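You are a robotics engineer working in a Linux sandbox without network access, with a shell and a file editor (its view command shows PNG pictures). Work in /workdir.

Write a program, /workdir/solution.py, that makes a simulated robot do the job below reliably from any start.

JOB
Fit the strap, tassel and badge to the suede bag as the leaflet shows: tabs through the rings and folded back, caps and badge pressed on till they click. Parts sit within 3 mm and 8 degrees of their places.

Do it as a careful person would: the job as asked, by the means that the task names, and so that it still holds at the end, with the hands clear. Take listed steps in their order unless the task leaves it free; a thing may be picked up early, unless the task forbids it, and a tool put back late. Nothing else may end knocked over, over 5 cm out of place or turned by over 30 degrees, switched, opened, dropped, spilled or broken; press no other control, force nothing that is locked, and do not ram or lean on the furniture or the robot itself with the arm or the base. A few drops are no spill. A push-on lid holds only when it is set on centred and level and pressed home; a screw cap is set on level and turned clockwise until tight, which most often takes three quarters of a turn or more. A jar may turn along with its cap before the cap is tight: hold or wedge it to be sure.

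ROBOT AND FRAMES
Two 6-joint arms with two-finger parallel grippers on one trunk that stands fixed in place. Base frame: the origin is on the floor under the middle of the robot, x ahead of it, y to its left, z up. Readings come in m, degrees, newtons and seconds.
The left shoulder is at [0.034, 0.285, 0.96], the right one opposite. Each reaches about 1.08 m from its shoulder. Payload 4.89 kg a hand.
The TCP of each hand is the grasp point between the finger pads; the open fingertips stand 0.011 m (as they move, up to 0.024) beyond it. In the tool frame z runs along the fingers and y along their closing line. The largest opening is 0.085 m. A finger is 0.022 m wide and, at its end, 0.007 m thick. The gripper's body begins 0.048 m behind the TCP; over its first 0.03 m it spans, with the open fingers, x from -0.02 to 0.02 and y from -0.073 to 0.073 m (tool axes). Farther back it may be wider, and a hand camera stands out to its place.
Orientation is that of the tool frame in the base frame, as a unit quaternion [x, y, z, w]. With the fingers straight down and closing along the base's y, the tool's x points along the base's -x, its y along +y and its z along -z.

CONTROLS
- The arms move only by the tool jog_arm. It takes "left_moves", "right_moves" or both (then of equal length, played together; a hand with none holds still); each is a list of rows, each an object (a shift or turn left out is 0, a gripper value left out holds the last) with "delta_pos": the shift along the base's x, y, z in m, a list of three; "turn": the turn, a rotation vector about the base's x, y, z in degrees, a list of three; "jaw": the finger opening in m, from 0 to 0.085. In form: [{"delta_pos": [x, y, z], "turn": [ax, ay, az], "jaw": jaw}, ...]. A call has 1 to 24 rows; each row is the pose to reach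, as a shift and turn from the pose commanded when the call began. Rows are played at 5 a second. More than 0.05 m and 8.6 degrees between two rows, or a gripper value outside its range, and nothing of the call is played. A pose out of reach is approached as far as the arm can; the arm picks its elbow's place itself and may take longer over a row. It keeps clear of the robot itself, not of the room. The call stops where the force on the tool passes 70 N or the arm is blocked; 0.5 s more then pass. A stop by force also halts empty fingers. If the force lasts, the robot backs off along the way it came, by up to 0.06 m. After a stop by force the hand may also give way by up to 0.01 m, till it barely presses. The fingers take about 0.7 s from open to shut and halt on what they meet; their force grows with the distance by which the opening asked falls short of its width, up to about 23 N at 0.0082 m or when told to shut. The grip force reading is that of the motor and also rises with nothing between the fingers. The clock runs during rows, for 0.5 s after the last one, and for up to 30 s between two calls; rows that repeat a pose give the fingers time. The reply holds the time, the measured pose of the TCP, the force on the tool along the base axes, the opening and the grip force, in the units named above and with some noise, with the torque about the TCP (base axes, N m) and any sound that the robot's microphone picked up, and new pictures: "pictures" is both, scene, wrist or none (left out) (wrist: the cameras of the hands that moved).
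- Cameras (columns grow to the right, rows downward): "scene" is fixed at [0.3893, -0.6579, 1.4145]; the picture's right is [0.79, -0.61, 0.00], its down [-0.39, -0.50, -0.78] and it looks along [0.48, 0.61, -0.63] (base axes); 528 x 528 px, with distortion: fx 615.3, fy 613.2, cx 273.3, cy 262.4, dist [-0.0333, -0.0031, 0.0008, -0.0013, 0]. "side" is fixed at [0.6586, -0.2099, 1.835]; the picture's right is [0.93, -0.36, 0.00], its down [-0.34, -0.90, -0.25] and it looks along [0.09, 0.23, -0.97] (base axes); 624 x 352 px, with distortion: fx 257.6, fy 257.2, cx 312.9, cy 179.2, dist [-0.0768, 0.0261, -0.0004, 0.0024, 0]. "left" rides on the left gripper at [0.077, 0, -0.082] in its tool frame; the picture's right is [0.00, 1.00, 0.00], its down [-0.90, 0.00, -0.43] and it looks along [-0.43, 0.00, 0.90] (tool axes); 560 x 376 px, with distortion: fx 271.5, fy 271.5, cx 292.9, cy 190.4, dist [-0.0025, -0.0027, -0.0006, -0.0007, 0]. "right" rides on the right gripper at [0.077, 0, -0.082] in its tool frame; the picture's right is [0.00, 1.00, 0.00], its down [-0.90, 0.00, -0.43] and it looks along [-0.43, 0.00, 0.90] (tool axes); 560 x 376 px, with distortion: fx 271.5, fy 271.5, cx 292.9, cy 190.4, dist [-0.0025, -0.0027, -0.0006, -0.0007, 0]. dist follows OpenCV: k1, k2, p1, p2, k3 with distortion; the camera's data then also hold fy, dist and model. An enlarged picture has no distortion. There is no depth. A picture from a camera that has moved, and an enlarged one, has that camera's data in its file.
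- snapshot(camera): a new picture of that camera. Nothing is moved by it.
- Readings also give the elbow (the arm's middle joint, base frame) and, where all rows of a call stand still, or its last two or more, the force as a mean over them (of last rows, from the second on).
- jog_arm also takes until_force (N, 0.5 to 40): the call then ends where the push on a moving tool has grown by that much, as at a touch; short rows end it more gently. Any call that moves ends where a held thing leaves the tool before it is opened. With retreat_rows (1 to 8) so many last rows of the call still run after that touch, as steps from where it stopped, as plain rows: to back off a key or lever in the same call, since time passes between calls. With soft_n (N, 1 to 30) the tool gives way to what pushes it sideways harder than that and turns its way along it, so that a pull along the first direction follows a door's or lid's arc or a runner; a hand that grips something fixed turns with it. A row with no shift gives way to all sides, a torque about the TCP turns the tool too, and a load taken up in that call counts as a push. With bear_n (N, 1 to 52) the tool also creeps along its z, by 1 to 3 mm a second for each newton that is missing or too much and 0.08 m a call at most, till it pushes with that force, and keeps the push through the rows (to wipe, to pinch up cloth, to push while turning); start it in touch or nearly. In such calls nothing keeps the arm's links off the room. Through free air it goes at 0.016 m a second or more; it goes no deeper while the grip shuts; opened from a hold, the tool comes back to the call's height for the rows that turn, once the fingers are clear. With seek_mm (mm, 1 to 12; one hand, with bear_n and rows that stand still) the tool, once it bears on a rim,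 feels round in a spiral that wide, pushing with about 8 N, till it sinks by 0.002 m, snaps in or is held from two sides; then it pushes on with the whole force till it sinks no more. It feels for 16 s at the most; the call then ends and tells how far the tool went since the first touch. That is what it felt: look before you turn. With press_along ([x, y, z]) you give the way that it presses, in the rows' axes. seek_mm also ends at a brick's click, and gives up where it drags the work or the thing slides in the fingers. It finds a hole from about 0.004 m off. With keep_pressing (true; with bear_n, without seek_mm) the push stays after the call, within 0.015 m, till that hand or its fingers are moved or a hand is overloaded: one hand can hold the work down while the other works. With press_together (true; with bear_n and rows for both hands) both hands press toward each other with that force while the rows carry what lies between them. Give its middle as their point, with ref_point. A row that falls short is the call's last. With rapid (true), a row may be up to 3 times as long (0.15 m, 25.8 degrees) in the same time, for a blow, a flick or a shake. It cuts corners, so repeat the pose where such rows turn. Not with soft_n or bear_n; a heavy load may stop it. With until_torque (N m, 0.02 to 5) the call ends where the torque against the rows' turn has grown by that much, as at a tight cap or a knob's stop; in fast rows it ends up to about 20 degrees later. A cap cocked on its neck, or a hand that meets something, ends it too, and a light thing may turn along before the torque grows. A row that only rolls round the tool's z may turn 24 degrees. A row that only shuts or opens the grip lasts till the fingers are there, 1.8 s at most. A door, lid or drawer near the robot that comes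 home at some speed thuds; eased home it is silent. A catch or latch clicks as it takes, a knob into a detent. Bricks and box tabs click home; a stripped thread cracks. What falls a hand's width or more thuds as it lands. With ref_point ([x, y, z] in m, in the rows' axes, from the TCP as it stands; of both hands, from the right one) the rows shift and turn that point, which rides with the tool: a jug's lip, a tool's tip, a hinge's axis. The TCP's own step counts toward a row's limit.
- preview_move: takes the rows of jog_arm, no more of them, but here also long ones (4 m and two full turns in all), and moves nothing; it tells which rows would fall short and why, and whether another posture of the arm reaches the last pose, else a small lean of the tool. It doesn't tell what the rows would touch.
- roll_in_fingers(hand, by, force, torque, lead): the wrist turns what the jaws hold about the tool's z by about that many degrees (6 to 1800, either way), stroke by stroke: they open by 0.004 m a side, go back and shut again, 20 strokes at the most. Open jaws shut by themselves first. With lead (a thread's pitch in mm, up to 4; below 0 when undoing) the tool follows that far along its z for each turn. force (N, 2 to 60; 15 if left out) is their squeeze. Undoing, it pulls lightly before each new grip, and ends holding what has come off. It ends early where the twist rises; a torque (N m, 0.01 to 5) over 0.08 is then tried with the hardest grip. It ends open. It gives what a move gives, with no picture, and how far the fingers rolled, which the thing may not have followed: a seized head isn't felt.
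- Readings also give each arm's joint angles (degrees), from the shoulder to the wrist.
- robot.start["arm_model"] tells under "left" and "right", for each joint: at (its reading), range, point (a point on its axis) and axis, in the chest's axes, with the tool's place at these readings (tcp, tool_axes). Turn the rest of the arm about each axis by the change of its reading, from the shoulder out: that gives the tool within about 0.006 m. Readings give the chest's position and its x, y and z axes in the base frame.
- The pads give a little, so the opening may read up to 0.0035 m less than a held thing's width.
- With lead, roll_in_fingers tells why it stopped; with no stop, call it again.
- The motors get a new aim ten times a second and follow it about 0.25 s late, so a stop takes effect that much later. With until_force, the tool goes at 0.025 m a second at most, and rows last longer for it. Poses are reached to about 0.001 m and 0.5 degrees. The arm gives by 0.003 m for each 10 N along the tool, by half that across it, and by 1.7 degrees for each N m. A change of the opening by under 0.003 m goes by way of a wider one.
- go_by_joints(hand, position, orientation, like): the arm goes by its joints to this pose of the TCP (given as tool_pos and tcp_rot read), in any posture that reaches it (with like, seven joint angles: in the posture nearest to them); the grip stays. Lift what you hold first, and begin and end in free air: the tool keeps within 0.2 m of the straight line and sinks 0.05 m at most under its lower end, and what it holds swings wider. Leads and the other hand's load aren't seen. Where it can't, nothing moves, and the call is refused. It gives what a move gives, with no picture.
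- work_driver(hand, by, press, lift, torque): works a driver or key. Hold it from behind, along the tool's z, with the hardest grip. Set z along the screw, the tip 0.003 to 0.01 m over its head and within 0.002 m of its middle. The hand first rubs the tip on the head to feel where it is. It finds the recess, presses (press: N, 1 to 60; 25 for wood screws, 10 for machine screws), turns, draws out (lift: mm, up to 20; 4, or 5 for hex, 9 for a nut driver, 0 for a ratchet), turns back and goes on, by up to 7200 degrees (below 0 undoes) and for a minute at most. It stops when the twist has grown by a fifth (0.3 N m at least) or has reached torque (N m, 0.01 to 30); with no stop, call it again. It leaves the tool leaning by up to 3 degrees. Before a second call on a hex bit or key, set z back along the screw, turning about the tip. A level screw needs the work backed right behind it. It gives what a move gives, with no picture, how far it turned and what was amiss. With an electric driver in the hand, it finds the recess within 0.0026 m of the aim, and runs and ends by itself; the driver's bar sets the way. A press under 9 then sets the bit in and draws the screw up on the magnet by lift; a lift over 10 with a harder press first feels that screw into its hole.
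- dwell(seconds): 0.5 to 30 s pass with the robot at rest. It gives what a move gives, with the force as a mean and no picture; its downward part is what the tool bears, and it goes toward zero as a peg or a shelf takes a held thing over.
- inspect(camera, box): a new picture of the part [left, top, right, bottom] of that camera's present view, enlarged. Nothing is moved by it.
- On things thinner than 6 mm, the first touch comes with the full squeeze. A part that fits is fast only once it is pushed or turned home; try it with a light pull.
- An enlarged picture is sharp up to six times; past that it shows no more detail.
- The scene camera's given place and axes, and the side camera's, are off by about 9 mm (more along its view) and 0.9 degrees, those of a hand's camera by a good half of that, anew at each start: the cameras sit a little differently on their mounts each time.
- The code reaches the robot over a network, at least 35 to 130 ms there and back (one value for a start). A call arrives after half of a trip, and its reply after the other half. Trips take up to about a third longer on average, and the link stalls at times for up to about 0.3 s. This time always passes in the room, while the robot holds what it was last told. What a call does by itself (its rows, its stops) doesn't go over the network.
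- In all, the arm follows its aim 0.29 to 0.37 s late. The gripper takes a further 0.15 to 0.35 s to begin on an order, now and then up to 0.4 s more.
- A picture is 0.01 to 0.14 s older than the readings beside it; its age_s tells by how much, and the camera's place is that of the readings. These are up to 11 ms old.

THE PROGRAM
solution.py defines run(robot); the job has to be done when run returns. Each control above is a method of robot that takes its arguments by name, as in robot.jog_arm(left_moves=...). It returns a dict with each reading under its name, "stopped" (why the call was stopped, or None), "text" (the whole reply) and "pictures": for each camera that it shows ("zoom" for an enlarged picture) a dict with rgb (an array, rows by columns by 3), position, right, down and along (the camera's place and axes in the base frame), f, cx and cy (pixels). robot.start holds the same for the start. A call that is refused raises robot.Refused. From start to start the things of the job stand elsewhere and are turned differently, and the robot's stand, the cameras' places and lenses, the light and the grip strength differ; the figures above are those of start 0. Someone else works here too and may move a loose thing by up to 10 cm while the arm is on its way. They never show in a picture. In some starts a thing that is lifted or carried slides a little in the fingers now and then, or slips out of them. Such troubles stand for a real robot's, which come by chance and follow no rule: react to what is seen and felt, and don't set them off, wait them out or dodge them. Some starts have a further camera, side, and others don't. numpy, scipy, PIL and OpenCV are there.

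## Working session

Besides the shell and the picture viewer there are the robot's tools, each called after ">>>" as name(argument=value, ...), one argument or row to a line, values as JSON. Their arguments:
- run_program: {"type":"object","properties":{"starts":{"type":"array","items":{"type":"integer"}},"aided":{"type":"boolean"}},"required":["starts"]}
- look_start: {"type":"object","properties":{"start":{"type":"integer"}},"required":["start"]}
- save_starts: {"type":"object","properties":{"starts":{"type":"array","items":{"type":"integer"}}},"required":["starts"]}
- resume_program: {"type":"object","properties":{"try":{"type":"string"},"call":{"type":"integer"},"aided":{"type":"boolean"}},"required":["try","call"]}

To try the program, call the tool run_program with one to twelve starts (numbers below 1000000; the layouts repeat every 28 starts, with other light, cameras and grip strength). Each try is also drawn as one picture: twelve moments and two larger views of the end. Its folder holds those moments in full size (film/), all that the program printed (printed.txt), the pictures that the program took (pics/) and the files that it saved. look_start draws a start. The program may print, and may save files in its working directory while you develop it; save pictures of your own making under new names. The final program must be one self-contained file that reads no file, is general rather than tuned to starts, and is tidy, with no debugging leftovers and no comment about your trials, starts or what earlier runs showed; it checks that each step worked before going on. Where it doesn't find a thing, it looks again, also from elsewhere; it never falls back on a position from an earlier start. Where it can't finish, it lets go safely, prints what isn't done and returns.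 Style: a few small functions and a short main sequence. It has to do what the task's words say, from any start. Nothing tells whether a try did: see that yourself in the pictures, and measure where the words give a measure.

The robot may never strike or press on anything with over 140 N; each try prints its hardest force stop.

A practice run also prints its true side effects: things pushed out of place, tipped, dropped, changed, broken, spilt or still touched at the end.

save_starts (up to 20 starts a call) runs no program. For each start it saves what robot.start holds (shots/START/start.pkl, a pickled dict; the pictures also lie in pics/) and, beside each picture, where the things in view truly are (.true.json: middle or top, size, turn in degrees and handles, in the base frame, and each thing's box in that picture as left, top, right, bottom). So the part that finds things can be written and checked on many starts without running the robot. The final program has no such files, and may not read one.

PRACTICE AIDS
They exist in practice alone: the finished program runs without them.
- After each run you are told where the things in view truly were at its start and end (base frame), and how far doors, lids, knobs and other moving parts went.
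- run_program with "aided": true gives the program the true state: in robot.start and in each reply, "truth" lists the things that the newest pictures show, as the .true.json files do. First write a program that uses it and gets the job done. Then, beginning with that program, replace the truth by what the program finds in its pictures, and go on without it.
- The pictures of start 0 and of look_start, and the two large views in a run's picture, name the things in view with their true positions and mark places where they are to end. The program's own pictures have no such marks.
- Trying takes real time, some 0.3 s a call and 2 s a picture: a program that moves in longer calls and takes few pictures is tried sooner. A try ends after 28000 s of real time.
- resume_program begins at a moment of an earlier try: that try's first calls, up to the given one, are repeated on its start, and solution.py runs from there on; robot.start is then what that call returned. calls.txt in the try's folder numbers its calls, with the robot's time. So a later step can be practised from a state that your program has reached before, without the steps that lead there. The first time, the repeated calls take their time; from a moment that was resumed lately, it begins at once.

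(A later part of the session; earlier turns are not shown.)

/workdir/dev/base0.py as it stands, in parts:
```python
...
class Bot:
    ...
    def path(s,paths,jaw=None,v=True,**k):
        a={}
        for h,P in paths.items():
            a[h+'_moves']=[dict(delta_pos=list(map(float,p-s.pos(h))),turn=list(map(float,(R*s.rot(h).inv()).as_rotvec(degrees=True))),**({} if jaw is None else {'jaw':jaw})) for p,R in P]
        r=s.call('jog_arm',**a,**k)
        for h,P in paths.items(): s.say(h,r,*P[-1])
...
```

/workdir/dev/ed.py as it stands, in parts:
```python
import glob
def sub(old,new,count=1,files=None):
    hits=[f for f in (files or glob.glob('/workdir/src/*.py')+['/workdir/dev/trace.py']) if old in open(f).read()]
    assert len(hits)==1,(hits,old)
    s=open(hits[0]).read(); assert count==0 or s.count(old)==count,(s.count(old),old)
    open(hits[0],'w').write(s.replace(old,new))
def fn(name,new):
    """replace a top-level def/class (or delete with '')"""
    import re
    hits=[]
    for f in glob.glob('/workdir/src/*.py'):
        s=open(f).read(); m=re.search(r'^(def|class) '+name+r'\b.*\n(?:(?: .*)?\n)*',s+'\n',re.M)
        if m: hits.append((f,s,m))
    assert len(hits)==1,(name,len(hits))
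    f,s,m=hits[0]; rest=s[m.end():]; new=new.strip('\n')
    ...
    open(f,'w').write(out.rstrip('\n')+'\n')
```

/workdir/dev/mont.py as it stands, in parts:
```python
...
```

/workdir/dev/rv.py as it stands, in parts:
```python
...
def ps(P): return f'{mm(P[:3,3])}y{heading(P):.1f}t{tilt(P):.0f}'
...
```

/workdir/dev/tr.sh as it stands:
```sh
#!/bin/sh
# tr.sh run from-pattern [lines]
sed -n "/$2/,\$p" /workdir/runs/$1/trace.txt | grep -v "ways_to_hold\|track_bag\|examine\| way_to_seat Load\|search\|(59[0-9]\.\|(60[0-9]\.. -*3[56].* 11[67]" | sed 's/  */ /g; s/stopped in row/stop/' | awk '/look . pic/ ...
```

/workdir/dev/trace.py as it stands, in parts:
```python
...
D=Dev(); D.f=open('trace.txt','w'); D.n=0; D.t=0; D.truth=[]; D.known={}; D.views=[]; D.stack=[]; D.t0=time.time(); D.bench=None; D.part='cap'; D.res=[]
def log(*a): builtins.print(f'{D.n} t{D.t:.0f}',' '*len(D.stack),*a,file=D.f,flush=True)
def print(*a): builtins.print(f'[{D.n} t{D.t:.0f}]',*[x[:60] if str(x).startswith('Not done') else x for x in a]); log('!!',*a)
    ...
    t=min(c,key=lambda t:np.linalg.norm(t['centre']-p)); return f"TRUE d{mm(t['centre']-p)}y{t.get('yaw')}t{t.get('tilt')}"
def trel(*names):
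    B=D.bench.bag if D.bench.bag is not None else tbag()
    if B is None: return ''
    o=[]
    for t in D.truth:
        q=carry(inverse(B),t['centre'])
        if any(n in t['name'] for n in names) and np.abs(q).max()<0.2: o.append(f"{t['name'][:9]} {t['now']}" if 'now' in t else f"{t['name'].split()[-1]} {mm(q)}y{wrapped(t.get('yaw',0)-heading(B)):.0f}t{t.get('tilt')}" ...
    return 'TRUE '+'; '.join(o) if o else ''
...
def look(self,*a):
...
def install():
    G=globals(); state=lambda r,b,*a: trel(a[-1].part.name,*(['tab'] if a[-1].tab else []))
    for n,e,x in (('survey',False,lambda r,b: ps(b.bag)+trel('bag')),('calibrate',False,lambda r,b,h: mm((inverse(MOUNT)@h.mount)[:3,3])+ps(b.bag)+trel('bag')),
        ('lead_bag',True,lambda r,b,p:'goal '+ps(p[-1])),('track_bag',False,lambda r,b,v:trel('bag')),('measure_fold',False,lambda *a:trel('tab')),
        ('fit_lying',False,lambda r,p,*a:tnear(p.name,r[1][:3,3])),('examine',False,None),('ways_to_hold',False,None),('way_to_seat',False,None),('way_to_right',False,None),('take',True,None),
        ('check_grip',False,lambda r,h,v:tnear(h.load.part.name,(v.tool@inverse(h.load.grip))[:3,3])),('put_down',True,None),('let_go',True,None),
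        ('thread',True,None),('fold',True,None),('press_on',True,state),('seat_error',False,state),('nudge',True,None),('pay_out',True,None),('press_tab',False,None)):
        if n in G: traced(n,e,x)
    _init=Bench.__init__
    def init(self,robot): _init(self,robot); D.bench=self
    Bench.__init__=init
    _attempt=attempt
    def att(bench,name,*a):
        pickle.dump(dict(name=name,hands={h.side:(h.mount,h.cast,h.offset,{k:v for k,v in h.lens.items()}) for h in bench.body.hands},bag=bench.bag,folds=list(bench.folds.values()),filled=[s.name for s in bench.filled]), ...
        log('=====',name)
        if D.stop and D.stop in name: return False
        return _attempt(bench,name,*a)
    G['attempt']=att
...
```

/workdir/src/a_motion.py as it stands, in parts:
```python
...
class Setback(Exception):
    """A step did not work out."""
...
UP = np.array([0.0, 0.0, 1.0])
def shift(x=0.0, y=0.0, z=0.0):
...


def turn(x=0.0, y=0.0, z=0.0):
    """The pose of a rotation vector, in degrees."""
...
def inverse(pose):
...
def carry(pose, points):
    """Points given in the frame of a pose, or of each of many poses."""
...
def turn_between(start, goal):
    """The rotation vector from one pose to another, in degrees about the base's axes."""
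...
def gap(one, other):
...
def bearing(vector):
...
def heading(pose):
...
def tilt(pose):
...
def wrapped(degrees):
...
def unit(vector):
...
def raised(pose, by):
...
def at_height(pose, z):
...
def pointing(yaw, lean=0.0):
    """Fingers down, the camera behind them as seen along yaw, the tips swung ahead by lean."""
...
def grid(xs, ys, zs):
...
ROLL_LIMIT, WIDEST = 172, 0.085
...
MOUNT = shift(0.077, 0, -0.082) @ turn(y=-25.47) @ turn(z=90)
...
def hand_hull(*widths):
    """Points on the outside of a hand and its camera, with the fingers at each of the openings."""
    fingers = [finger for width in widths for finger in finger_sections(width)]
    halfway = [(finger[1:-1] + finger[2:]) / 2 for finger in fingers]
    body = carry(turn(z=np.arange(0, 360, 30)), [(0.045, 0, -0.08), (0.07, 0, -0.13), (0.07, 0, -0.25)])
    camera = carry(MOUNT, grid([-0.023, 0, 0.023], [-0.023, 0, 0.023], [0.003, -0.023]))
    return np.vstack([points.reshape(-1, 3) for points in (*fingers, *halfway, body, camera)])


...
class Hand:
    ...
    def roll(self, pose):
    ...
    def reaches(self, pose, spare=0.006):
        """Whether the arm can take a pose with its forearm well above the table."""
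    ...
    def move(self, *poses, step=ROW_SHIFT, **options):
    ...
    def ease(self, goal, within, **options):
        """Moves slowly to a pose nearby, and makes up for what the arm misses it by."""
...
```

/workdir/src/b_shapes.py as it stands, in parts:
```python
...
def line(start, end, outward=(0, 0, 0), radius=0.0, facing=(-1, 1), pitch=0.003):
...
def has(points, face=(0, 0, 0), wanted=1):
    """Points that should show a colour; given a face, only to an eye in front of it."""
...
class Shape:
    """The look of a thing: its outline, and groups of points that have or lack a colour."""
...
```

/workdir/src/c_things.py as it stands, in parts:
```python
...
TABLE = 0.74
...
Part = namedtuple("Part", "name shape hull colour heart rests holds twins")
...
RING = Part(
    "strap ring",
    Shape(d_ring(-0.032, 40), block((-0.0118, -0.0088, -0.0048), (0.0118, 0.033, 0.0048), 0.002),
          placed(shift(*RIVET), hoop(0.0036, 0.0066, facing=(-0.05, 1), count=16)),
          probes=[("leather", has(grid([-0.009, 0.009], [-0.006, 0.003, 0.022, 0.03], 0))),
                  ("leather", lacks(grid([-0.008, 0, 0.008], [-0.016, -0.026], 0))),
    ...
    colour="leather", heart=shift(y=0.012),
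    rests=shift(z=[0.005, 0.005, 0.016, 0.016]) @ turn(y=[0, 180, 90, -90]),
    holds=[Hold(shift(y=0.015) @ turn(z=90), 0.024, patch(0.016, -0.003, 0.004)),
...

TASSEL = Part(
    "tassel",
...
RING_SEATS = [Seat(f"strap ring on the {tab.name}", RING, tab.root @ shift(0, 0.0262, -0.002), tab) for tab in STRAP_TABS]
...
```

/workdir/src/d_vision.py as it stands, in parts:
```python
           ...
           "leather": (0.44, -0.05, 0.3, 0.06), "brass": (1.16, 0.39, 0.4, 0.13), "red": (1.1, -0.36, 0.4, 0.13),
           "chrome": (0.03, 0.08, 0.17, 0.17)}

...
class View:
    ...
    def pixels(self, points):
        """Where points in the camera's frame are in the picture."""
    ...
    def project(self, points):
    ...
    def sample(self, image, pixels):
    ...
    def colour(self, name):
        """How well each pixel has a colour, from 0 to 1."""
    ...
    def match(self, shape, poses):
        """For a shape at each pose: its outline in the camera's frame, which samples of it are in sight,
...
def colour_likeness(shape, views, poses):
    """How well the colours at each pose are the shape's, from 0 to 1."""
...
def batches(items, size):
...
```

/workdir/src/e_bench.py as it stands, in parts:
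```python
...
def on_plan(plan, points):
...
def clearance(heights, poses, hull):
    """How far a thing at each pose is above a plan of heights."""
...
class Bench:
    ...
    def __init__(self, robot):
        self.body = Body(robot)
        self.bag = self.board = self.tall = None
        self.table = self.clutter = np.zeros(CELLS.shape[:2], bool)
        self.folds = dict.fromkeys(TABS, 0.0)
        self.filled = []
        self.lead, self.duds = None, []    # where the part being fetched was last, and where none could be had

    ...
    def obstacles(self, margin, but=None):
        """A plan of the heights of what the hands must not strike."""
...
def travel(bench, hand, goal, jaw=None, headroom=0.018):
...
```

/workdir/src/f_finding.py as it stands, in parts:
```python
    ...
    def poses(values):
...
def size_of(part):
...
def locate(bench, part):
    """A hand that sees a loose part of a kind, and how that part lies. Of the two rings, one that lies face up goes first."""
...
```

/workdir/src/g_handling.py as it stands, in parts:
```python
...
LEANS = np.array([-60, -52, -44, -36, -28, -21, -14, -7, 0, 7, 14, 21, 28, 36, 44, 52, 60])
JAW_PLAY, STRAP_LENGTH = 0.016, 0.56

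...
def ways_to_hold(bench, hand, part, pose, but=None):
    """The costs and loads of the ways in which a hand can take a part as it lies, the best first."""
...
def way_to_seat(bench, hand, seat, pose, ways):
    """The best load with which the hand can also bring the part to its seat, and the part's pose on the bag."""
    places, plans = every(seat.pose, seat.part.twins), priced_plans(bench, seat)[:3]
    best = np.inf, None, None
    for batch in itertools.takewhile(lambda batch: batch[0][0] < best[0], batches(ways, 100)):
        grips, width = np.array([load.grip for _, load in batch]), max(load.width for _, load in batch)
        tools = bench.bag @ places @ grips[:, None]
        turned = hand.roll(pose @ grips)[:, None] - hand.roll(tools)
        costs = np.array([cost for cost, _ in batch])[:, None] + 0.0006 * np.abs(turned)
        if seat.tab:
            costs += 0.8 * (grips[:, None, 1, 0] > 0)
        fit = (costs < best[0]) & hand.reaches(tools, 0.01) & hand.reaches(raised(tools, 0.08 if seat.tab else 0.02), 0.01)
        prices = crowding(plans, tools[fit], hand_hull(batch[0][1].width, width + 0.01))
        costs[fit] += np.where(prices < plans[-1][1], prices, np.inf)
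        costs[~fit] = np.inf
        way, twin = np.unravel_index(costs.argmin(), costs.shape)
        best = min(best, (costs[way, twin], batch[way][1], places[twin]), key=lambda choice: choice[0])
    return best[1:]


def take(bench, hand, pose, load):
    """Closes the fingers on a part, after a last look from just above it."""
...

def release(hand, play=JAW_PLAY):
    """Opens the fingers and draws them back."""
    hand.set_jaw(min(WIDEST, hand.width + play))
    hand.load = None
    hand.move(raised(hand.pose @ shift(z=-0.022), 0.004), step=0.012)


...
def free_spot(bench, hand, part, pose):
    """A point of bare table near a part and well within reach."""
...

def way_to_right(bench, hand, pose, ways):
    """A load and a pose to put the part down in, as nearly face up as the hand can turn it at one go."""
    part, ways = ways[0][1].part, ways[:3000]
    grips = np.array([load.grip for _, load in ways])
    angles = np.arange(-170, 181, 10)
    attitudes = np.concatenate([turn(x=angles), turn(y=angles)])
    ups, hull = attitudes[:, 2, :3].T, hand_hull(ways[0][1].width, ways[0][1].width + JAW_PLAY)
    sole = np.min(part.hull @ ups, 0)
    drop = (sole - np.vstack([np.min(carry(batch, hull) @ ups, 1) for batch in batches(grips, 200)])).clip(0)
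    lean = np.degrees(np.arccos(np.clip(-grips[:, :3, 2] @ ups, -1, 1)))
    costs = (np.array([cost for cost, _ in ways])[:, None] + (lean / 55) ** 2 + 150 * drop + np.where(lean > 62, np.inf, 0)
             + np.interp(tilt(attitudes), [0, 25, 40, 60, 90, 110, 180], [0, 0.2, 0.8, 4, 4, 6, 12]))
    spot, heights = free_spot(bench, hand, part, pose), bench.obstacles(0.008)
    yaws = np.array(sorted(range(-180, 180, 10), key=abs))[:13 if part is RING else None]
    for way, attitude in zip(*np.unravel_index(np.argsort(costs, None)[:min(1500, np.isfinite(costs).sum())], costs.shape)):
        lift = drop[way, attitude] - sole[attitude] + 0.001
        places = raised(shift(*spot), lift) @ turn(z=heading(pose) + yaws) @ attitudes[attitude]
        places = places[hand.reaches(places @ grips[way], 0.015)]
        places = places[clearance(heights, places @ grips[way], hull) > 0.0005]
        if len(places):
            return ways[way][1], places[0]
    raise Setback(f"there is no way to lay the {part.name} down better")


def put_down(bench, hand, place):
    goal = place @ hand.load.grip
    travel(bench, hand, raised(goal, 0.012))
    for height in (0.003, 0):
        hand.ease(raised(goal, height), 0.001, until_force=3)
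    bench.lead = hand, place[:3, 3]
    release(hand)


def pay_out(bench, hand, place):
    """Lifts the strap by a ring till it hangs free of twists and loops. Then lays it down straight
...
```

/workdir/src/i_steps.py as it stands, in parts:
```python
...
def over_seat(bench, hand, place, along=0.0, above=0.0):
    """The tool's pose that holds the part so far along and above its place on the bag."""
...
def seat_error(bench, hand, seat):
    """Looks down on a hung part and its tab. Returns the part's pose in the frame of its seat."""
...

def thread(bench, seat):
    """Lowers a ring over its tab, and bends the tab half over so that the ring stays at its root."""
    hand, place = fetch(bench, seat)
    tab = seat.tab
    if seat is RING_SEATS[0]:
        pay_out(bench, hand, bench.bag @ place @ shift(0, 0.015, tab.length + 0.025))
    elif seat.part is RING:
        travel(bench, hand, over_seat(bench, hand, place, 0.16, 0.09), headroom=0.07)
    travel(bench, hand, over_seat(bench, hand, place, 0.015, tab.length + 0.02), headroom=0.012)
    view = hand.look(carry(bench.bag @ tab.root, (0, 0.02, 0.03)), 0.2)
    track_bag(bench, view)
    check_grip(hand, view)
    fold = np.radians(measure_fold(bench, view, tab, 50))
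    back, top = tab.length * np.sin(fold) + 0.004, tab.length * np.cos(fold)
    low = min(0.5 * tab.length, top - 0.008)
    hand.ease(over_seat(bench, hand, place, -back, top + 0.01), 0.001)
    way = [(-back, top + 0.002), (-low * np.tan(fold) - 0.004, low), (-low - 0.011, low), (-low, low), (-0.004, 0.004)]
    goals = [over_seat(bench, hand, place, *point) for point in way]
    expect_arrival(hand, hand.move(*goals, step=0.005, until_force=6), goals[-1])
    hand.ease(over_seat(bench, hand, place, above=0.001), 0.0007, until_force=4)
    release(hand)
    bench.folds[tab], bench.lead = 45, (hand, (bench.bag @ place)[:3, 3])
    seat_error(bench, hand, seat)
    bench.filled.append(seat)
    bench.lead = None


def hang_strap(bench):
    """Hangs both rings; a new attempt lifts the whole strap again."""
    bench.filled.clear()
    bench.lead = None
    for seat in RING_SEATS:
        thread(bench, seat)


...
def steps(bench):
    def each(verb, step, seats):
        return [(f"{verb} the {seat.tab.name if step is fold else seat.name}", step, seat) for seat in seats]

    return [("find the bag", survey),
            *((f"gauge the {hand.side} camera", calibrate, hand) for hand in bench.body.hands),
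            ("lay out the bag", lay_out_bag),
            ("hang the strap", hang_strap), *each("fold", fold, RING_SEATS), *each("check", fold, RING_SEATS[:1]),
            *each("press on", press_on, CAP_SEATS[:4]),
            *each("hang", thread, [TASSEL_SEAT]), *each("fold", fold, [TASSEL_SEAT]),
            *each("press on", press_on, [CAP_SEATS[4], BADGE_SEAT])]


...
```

View /workdir/v/a.png

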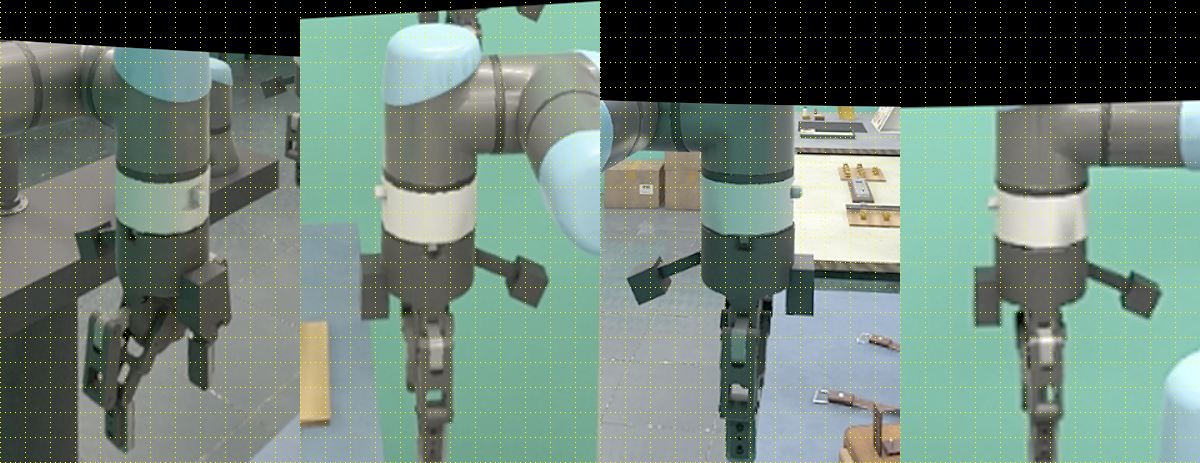

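```bash
cd /workdir && cp -r src bak/src2
cat > src/f_strap.py <<'E'


# ---------------------------------------------------------------- following the strap

# How the strap lies: where its far end is, and by how many degrees it is wound up.
Lay = namedtuple("Lay", "far_end winding")


def link_fit(view, poses):
    """The logarithm of how well a picture shows a link of the strap at each pose."""
    rim, shown, _, weights, miss = view.match(STRAP_LINK, poses)
    borders, spine = view.pixels(rim), view.project(carry(poses, STRAP_LINK.place * (0, 1, 0)))
    across = unit(spine[:, 1:2] - spine[:, :1])[..., ::-1] * (1, -1)
    outside = borders + 4 * across * np.sign(np.sum(across * (borders - spine), -1, keepdims=True))
    found = weights / (1 + (miss / 0.0015) ** 2) * (1 - 0.7 * view.sample(view.colour("strap"), outside))
    return np.log((np.where(shown, found, 0.4).mean(1) + 0.25) * colour_likeness(STRAP_LINK, [view], poses) ** 1.5 + 0.02)


def follow_strap(bench, views, ring, seat, chance):
    """Follows the strap link by link from a ring that is taken to be a seat's. Returns a score and the links' poses."""
    side = -np.sign(seat.pose[0, 3])
    chains, scores, strains = (ring @ STRAP_END)[None, None], np.zeros(1), np.zeros((1, 3))
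    for at_ease in STRAP_AT_EASE * (1, side, side):
        parents = chance.integers(len(chains), size=3000)
        changes = chance.laplace(size=(len(parents), 3))
        strains = strains[parents] * (0.8, 0.5, 0) + changes * (14, 6.5, 2.5)
        half_turns = turn(*(at_ease + strains).T / 2)
        links = chains[parents, -1] @ half_turns @ shift(y=LINK)
        borders = carry(links, STRAP_LINK.place)
        sunk = np.max((TABLE - borders[..., 2]).clip(0) * on_plan(bench.table, borders - (0.015, 0, 0)), 1)
        scores = (scores[parents] + np.mean([link_fit(view, links) for view in views], 0) - 100 * sunk
                  - 0.04 * np.abs(changes).sum(1) - np.sum((strains / (250, 50, 18)) ** 2, 1))
        kept = np.argsort(0.15 * chance.gumbel(size=len(scores)) - scores)[:150]
        chains = np.concatenate([chains[parents[kept]], (links @ half_turns)[kept, None]], 1)
        scores, strains = scores[kept], strains[kept]
    return np.exp(scores.max() / len(STRAP_AT_EASE)), chains[scores.argmax()]


def winding(links):
    """Twist plus writhe of the strap in degrees, with its ends led straight up. It is 0 for a strap at ease."""
    def solid_angle(a, b, c):
        return 2 * np.arctan2(np.sum(a * np.cross(b, c), -1), 1 + np.sum(a * b + b * c + c * a, -1))

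    twist = turn_between(np.eye(4), inverse(links[:-1]) @ links[1:])[:, 1].sum()
    spine = np.array([raised(links[0], 9), *links, raised(links[-1], 9)])[:, :3, 3]
    chords = unit(spine[None] - spine[:, None])
    first, second, third, fourth = chords[:-1, :-1], chords[1:, :-1], chords[1:, 1:], chords[:-1, 1:]
    return twist + np.degrees(np.triu(solid_angle(first, second, third) + solid_angle(first, third, fourth), 2).sum())


def read_strap(bench, hand, ring, seats):
    """Looks at the strap from three sides and notes how it lies. Returns the one of some seats that a ring belongs on."""
    middle = (carry(ring, (0, 0.06, 0)) - hand.base) * (1, 1, 0)
    middle = hand.base + unit(middle) * min(np.linalg.norm(middle), 0.72)
    views = []
    for yaw in (-100, 0, 100)[::1 if hand.roll(hand.pose) > 0 else -1]:
        travel(bench, hand, at_height(shift(*middle), TABLE + 0.32) @ turn(z=yaw) @ shift(-0.12) @ pointing(0), WIDEST)
        views.append(hand.look())
    hung = [bench.bag @ seat.pose @ STRAP_END @ turn(z=180) for seat in RING_SEATS if seat not in seats and seat in bench.filled]
    chance, readings = np.random.default_rng(0), []
    for seat in itertools.islice(itertools.cycle(seats), 4):
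        score, links = follow_strap(bench, views, ring, seat, chance)
        readings.append((score * all(gap(links[-1], end) < 0.03 for end in hung), seat, np.array([*links[:-1], *hung])))
    score, seat, links = max(readings, key=lambda reading: reading[0])
    bench.lay = Lay(links[-1, :3, 3], winding(links)) if score > 0.4 else None
    return seat


def spin(pose):
    """The bearing that a ring's bar would have with the strap's end swung straight down."""
    bar, along = pose[..., :3, 0], pose[..., :3, 1]
    return bearing(bar + along * bar[..., 2:] / (1.001 - along[..., 2:]))


def winding_after(bench, hand, pose, places, grips):
    """How far the strap is wound up once a hand has brought a ring from where it lies to each place."""
    rolled = hand.roll(pose @ grips) - hand.roll(places @ grips)
    if bench.lay is None:
        return 0 * rolled
    before, after = (bearing(poses[..., :3, 3] - bench.lay.far_end) for poses in (pose, places))
    return np.abs(bench.lay.winding + rolled + wrapped(spin(places) - spin(pose) - rolled) - 2 * wrapped(after - before))
E
cd dev && python - <<'E'
from ed import *
sub('''    body = carry(turn(z=np.arange(0, 360, 30)), [(0.045, 0, -0.08), (0.07, 0, -0.13), (0.07, 0, -0.25)])
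    camera = carry(MOUNT, grid([-0.023, 0, 0.023], [-0.023, 0, 0.023], [0.003, -0.023]))
    return np.vstack([points.reshape(-1, 3) for points in (*fingers, *halfway, body, camera)])''',
'''    body = carry(turn(z=np.arange(0, 360, 30)), [(0.045, 0, -0.08), (0.055, 0, -0.15), (0.07, 0, -0.25)])
    camera = carry(MOUNT, grid([-0.021, 0, 0.021], [-0.021, 0, 0.021], [0.003, -0.023]))
    plug = grid(-0.062, [-0.02, 0, 0.02], [-0.077, -0.125])
    return np.vstack([points.reshape(-1, 3) for points in (*fingers, *halfway, body, camera, plug)])''')
sub('''           "chrome": (0.03, 0.08, 0.17, 0.17)}''','''           "chrome": (0.03, 0.08, 0.17, 0.17), "strap": (0.45, -0.01, 0.33, 0.08),
           "grain": (0.42, -0.045, 0.3, 0.04), "lining": (0.56, 0.035, 0.17, 0.035)}''')
sub('''    rests=shift(z=[0.005, 0.005, 0.016, 0.016]) @ turn(y=[0, 180, 90, -90]),''',
'''    rests=shift(z=[0.005, 0.005, 0.016, 0.016, *[0.013] * 4]) @ turn(y=[0, 180, 90, -90, 45, -45, 135, -135]),''')
sub('''TASSEL = Part(''','''# The strap is a chain of links. At ease it forms a bow: so much bends, twists and curves each link, from the left-hand ring on.
LINK, STRAP_END = 0.015, shift(y=0.025)
STRAP_AT_EASE = np.transpose([np.interp(np.arange(34), [0, 4, 7, 10, 23, 26, 29, 33], degrees) for degrees in
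                              ([0, 0, 6, 9, 9, 6, 0, 0], [5, 9, 9, 0, 0, -9, -9, -5], [0, 0, -2, -3, -3, -2, 0, 0])])
STRAP_LINK = Shape(*(line((x, -LINK, 0), (x, 0, 0), pitch=LINK / 2) for x in (-0.012, 0.012)),
                   probes=[("strap", has(grid([-0.008, 0.008], [-0.008, 0], 0))),
                           ("grain", has(grid([-0.004, 0.004], -0.004, 0), UP)),
                           ("lining", has(grid([-0.004, 0.004], -0.004, 0), -UP))])

TASSEL = Part(''')
sub('''        self.bag = self.board = self.tall = None
''','''        self.bag = self.board = self.tall = self.lay = None
''')
sub("JAW_PLAY, STRAP_LENGTH = 0.016, 0.56","JAW_PLAY, STRAP_HEADROOM = 0.016, 0.1")
sub('''        fit = (costs < best[0]) & hand.reaches(tools, 0.01) & hand.reaches(raised(tools, 0.08 if seat.tab else 0.02), 0.01)
''','''        fit = (costs < best[0]) & hand.reaches(tools, 0.01) & hand.reaches(raised(tools, 0.08 if seat.tab else 0.02), 0.01)
        fit &= winding_after(bench, hand, pose, bench.bag @ places, grips[:, None]) < (180 if bench.filled else 330)
''')
fn('pay_out','')
fn('turn_up','')
fn('way_to_right','''
def way_to_right(bench, hand, pose, ways):
    """A load and a pose to put the part down in: as nearly face up, and unwound, as the hand can turn it at one go."""
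    part, ways = ways[0][1].part, ways[:3000]
    grips = np.array([load.grip for _, load in ways])
    angles = np.arange(-170, 181, 10)
    attitudes = np.concatenate([turn(x=angles), turn(y=angles)])
    ups, hull = attitudes[:, 2, :3].T, hand_hull(ways[0][1].width, ways[0][1].width + JAW_PLAY)
    sole = np.min(part.hull @ ups, 0)
    drop = (sole - np.vstack([np.min(carry(batch, hull) @ ups, 1) for batch in batches(grips, 200)])).clip(0)
    lean = np.degrees(np.arccos(np.clip(-grips[:, :3, 2] @ ups, -1, 1)))
    costs = (np.array([cost for cost, _ in ways])[:, None] + (lean / 55) ** 2 + 150 * drop + np.where(lean > 66, np.inf, 0)
             + np.interp(tilt(attitudes), [0, 25, 40, 60, 90, 110, 180], [0, 0.2, 0.8, 4, 4, 6, 12]))
    if part is RING:
        costs += 0.05 * (tilt(attitudes) - 50).clip(0) + 5 * ups[1].clip(0)
    spot, heights = free_spot(bench, hand, part, pose), bench.obstacles(0.008)
    yaws, best = np.arange(-180, 180, 10), (np.inf, None, None)
    for way, attitude in zip(*np.unravel_index(np.argsort(costs, None)[:1500], costs.shape)):
        if costs[way, attitude] >= best[0]:
            break
        lift = drop[way, attitude] - sole[attitude] + 0.001
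        places = raised(shift(*spot), lift) @ turn(z=heading(pose) + yaws) @ attitudes[attitude]
        strain = winding_after(bench, hand, pose, places, grips[way]) if bench.lay else np.abs(yaws) * (1 if part is RING else 0.05)
        totals = costs[way, attitude] + 0.01 * strain
        fit = (totals < best[0]) & hand.reaches(places @ grips[way], 0.015)
        fit[fit] = clearance(heights, places[fit] @ grips[way], hull) > 0.0005
        if fit.any():
            best = totals[fit].min(), ways[way][1], places[fit][totals[fit].argmin()]
    if best[1] is None:
        raise Setback(f"there is no way to lay the {part.name} down better")
    return best[1:]
''')
sub('''    travel(bench, hand, raised(goal, 0.012))
    for height in (0.003, 0):''','''    travel(bench, hand, raised(goal, 0.012), headroom=STRAP_HEADROOM if hand.load.part is RING else 0.018)
    for height in (0.003, 0):''')
sub('''    bench.lead = hand, place[:3, 3]
    release(hand)
''','''    bench.lead = hand, place[:3, 3]
    release(hand, back=0.015 + 0.6 * size_of(hand.load.part))
''')
sub('def release(hand, play=JAW_PLAY):','def release(hand, play=JAW_PLAY, back=0.022):')
sub('hand.move(raised(hand.pose @ shift(z=-0.022), 0.004), step=0.012)','hand.move(raised(hand.pose @ shift(z=-back), 0.004), step=0.012)')
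fn('fetch','''
def fetch(bench, seats):
    """Finds a part for one of some seats, lays it face up if need be and picks it up.
    Returns the hand, the seat and the pose that the part is to have on the bag."""
    part = seats[0].part
    for _ in range(5):
        bench.lay = None
        hand, pose = locate(bench, part)
        seat = read_strap(bench, hand, pose, seats) if part is RING else seats[0]
        ways = ways_to_hold(bench, hand, part, pose)
        if not ways:
            bench.duds.append(pose[:3, 3])
            raise Setback(f"the fingers cannot get at the {part.name}")
        load, place = way_to_seat(bench, hand, seat, pose, ways if tilt(pose) < 60 else [])
        if load:
            take(bench, hand, pose, load)
            return hand, seat, place
        load, place = way_to_right(bench, hand, pose, ways)
        take(bench, hand, pose, load)
        put_down(bench, hand, place)
    raise Setback(f"the {part.name} will not lie face up")
''')
sub('''def thread(bench, seat):
    """Lowers a ring over its tab, and bends the tab half over so that the ring stays at its root."""
    hand, place = fetch(bench, seat)
    tab = seat.tab
    if seat is RING_SEATS[0]:
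        pay_out(bench, hand, bench.bag @ place @ shift(0, 0.015, tab.length + 0.025))
    elif seat.part is RING:
        travel(bench, hand, over_seat(bench, hand, place, 0.16, 0.09), headroom=0.07)
''','''def thread(bench, *seats):
    """Lowers a ring over its tab, and bends the tab half over so that the ring stays at its root."""
    hand, seat, place = fetch(bench, [seat for seat in seats if seat not in bench.filled])
    tab = seat.tab
    if seat.part is RING:
        travel(bench, hand, over_seat(bench, hand, place, 0.14, 0.1), headroom=STRAP_HEADROOM)
''')
fn('hang_strap','''
def untwist(bench):
    """Looks at the hung strap, and hangs one ring anew if it is twisted."""
    hand, seat = bench.body.left, RING_SEATS[1]
    pose = bench.bag @ seat.pose @ seat_error(bench, hand, seat)
    read_strap(bench, hand, pose, [seat])
    if bench.lay and abs(bench.lay.winding) > 180:
        bench.filled.remove(seat)
        bench.lead = hand, pose[:3, 3]
        thread(bench, seat)
''')
sub('''    hand, place = fetch(bench, seat)
    travel(bench, hand, over_seat(bench, hand, place, above=0.02))''','''    hand, seat, place = fetch(bench, [seat])
    travel(bench, hand, over_seat(bench, hand, place, above=0.02))''')
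sub('''            ("hang the strap", hang_strap), *each("fold", fold, RING_SEATS)''','''            ("hang one ring", thread, *RING_SEATS), ("hang the other ring", thread, *RING_SEATS), ("untwist the strap", untwist),
            *each("fold", fold, RING_SEATS)''')
sub("('pay_out',True,None)","('read_strap',False,lambda r,b,h,p,s:f'{b.lay and round(b.lay.winding)} TRUE '+ident(p)),('follow_strap',False,lambda r,*a:f'{a[3].name[18:23]} {winding(r[1]):.0f}')")
sub("def trel(","""def ident(P):
    for v in D.views[::-1]:
        for t in v['truth']:
            if 'own_corners' in t: return 'LRRL'[np.linalg.norm(t['own_corners']-carry(P,(0,.02,0)),axis=1).argmin()]
    return '?'
def trel(""")
E
cat > /tmp/w1.py <<'E'
import sys; sys.path.insert(0,'/workdir/dev')
from rv import *
def chain(P,inc):
    o=[P]
    for h in turn(*inc.T/2): o.append(o[-1]@h@shift(y=LINK)@h)
    return np.array(o)
rng=np.random.default_rng(1); inc=STRAP_AT_EASE.copy(); P=np.eye(4); prev=None
for k in range(8):
    C=chain(P,inc); B=C[-1]@turn(z=180); cur=np.array([winding(C),spin(P),spin(B),bearing((B-P)[:3,3])])
    if prev is not None: d=wrapped(cur-prev); print(cur.round(),'resid',round(cur[0]-prev[0]-d[1]-d[2]+2*d[3],1))
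    else: print(ps(B),cur)
    prev=cur; inc+=rng.normal(size=inc.shape)*5; P=P@turn(*rng.normal(size=3)*12)
E
python /tmp/w1.py; cd ..; dev/tr.sh 015_start9 "===== fold" 12
```

```text
(171.8 -12.1 2.5)y-8.1t2 [ 1.6323  0.     -6.4227 -4.0267]
[-59.   7. -16.  24.] resid -0.9
[-36.  13. -75. -14.] resid -1.1
[-288.   15. -111.   93.] resid -4.1
[-261.    5. -140.   58.] resid -4.3
[-370.   16.  165.   93.] resid 6.5
[277. -28. 108.  79.] resid 720.7
[292. -37. 102.  65.] resid -0.5
94 t181 ===== fold the right-hand tab
94 t181 > fold strap ring on the right-hand tab
p30 96 t184 measure_fold 90.000 TRUE right lea -0.5; middle le 0.6; left leat 50.2
96 t184 seat_error (2.0 -4.8 -0.0)y-11.6t10 TRUE ring (-89.6 98.4 4.0)y5t12; ring (92.4 98.8 4.0)y-9t31; right lea -0.5; middle le 0.6; left leat 50.2
96 t184 > nudge left strap ring on the right-hand tab (2.0 -4.8 -0.0)y-11.6t10 1.000
96 t184 > take left (880.6 70.7 801.0)y-12.0t10 Load[(-0.0 11.1 22.3) z[-0. 0.17 -0.98] x[-0. -1. -0.2] w0.024]
p31 98 t186 !! fold the right-hand tab: the strap ring is no longer where it was
98 t186 > let_go 
p32 p33 103 t191 survey (788.6 -26.6 796.0)y0.3t0TRUE bag (0.5 5.6 -21.0)y-0t0
103 t191 > fold strap ring on the right-hand tab
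p34 105 t196 measure_fold 0.000 TRUE right lea -0.5; middle le 0.6; left leat 50.2
105 t196 seat_error (2.2 -4.7 -0.0)y-11.3t10 TRUE ring (-89.6 98.7 4.0)y5t12; ring (92.4 98.9 4.0)y-9t31; right lea -0.5; middle le 0.6; left leat 50.2
```

```bash
cd /workdir && for s in 6 13 12; do echo "== $s"; grep -B11 -m1 "did not click" runs/018_start$s/trace.txt | grep -v look | sed 's/  */ /g' | cut -c1-330; done; grep -h "snap\|check_grip" runs/018_start{1,13}/trace.txt | sed 's/  */ /g; s/stopped in row/stop/' | cut -c1-130
```

```text
== 6
82 t152 . r (805.4 -440.9 773.6) F [0.5, -1.0, 0.4] w 0.0141
85 t156 search 0.26 (763.3 -86.7 796.0)y0.4t0
85 t156 track_bag TRUE bag (-0.3 4.7 -21.0)y-0t0
86 t156 search 0.27 (-2.3 0.1 19.6)y-180.0t180
86 t156 search 0.40 (-0.5 0.2 17.2)y-179.8t179
86 t156 check_grip TRUE d(0.7 0.7 -1.1)y-111.0t0
91 t164 . r (852.8 -55.2 829.0) F [0.0, 0.0, 0.9] w 0.0136 stopped in row 12 (right hand): F
93 t173 . r (854.4 -53.0 829.0) F [-0.6, -0.9, 5.0] w 0.0136 the right tool went since the first touch: [0.0015, 0.0019, 0.0] stopped in row 6 (right hand): it sank and bears again, or is held from two sides; the commanded pose is now t
94 t174 . r (854.1 -53.4 827.9) F [-0.2, -0.4, 0.3] w 0.0233 heard: snap
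95 t175 !! press on the cap 2 of the right-hand tab: the cap did not click
== 13
81 t143 search 0.57 (769.8 -664.9 745.0)y-223.3t0
85 t149 . r (767.8 -665.0 764.8) F [-1.2, -0.2, -0.4] w 0.0133
88 t155 search 0.36 (749.2 -102.4 796.0)y0.5t0
88 t155 track_bag TRUE bag (3.8 4.4 -21.0)y-0t0
89 t155 search 0.45 (-2.3 -0.1 19.8)y-135.0t180
89 t155 search 0.48 (-1.6 -0.0 18.8)y-135.0t179
89 t155 check_grip TRUE d(0.4 -0.1 -0.8)y74.0t0
94 t162 . r (839.4 -72.0 833.1) F [0.3, 0.4, 0.3] w 0.0133 stopped in row 11 (right hand): F
96 t177 . r (840.9 -85.0 828.4) F [2.3, 1.5, 5.3] w 0.0133 the right tool went since the first touch: [0.0015, -0.0131, -0.0041]
98 t180 !! press on the cap 2 of the right-hand tab: the cap did not click
== 12
181 t309 search 0.46 (871.2 -490.0 745.0)y39.9t0
187 t317 . r (871.1 -492.3 765.3) F [0.0, -0.5, 0.5] w 0.0137
190 t323 search 0.31 (748.4 68.3 796.0)y-8.2t0
190 t323 track_bag TRUE bag (-0.5 7.7 -21.0)y-1t0
191 t323 search 0.39 (-2.3 -0.1 20.3)y60.0t180
191 t323 search 0.42 (-1.6 -0.2 19.4)y60.0t179
191 t323 check_grip TRUE d(-0.0 -0.6 -0.2)y21.0t0
193 t329 . r (663.5 110.3 829.2) F [-0.1, -0.6, 0.7] w 0.0137 stopped in row 11 (right hand): F
195 t347 . r (659.0 109.5 828.5) F [-2.2, -2.5, 7.9] w 0.0137 the right tool went since the first touch: [-0.0047, -0.0018, -0.0007]
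197 t350 !! press on the cap 2 of the left-hand tab: the cap did not click
67 t123 check_grip TRUE d(0.0 0.2 -0.0)y-43.0t1
72 t132 . r (858.2 40.6 830.2) F [-1.4, 0.3, 1.5] w 0.0141 heard: snap stop 11 (right hand): F
91 t158 check_grip TRUE d(0.6 -0.3 0.8)y-125.0t0
96 t165 . r (852.1 6.6 829.1) F [-3.3, -1.8, 11.5] w 0.0141 heard: snap
114 t189 check_grip TRUE d(-0.1 0.2 0.8)y-113.0t1
119 t197 . r (674.6 38.3 829.0) F [0.0, 0.9, -0.5] w 0.0135 heard: snap stop 12 (right hand): F
145 t234 check_grip TRUE d(0.0 0.3 -0.2)y26.0t0
150 t242 . r (675.8 12.2 829.4) F [0.6, 0.5, 0.7] w 0.0136 heard: snap stop 12 (right hand): F
196 t299 check_grip TRUE d(-0.4 0.3 -0.1)y151.0t0
201 t307 . r (764.8 35.9 828.9) F [-0.1, -0.1, -0.3] w 0.0134 heard: snap stop 11 (right hand): F
68 t123 check_grip TRUE d(0.4 0.3 -0.4)y-159.0t1
71 t129 . r (842.3 -47.6 829.3) F [-1.0, 1.2, 12.5] w 0.014 heard: snap
89 t155 check_grip TRUE d(0.4 -0.1 -0.8)y74.0t0
118 t206 check_grip TRUE d(-0.2 -0.6 0.1)y-26.0t0
121 t212 . r (842.7 -72.4 829.1) F [0.8, -2.3, 12.8] w 0.0136 heard: snap
183 t298 check_grip TRUE d(-0.1 -0.4 -0.3)y128.0t0
188 t306 . r (662.5 -49.0 828.7) F [-0.6, -0.6, 0.9] w 0.0137 heard: snap stop 11 (right hand): F
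208 t331 check_grip TRUE d(0.6 -0.3 -0.3)y81.0t0
210 t336 . r (662.4 -73.5 829.3) F [1.0, 0.0, -0.3] w 0.0137 heard: snap stop 11 (right hand): F
264 t400 check_grip TRUE d(0.5 -0.7 -0.7)y79.0t1
269 t408 . r (752.4 -49.6 830.0) F [0.3, 0.5, 0.6] w 0.014 heard: snap stop 11 (right hand): F
```

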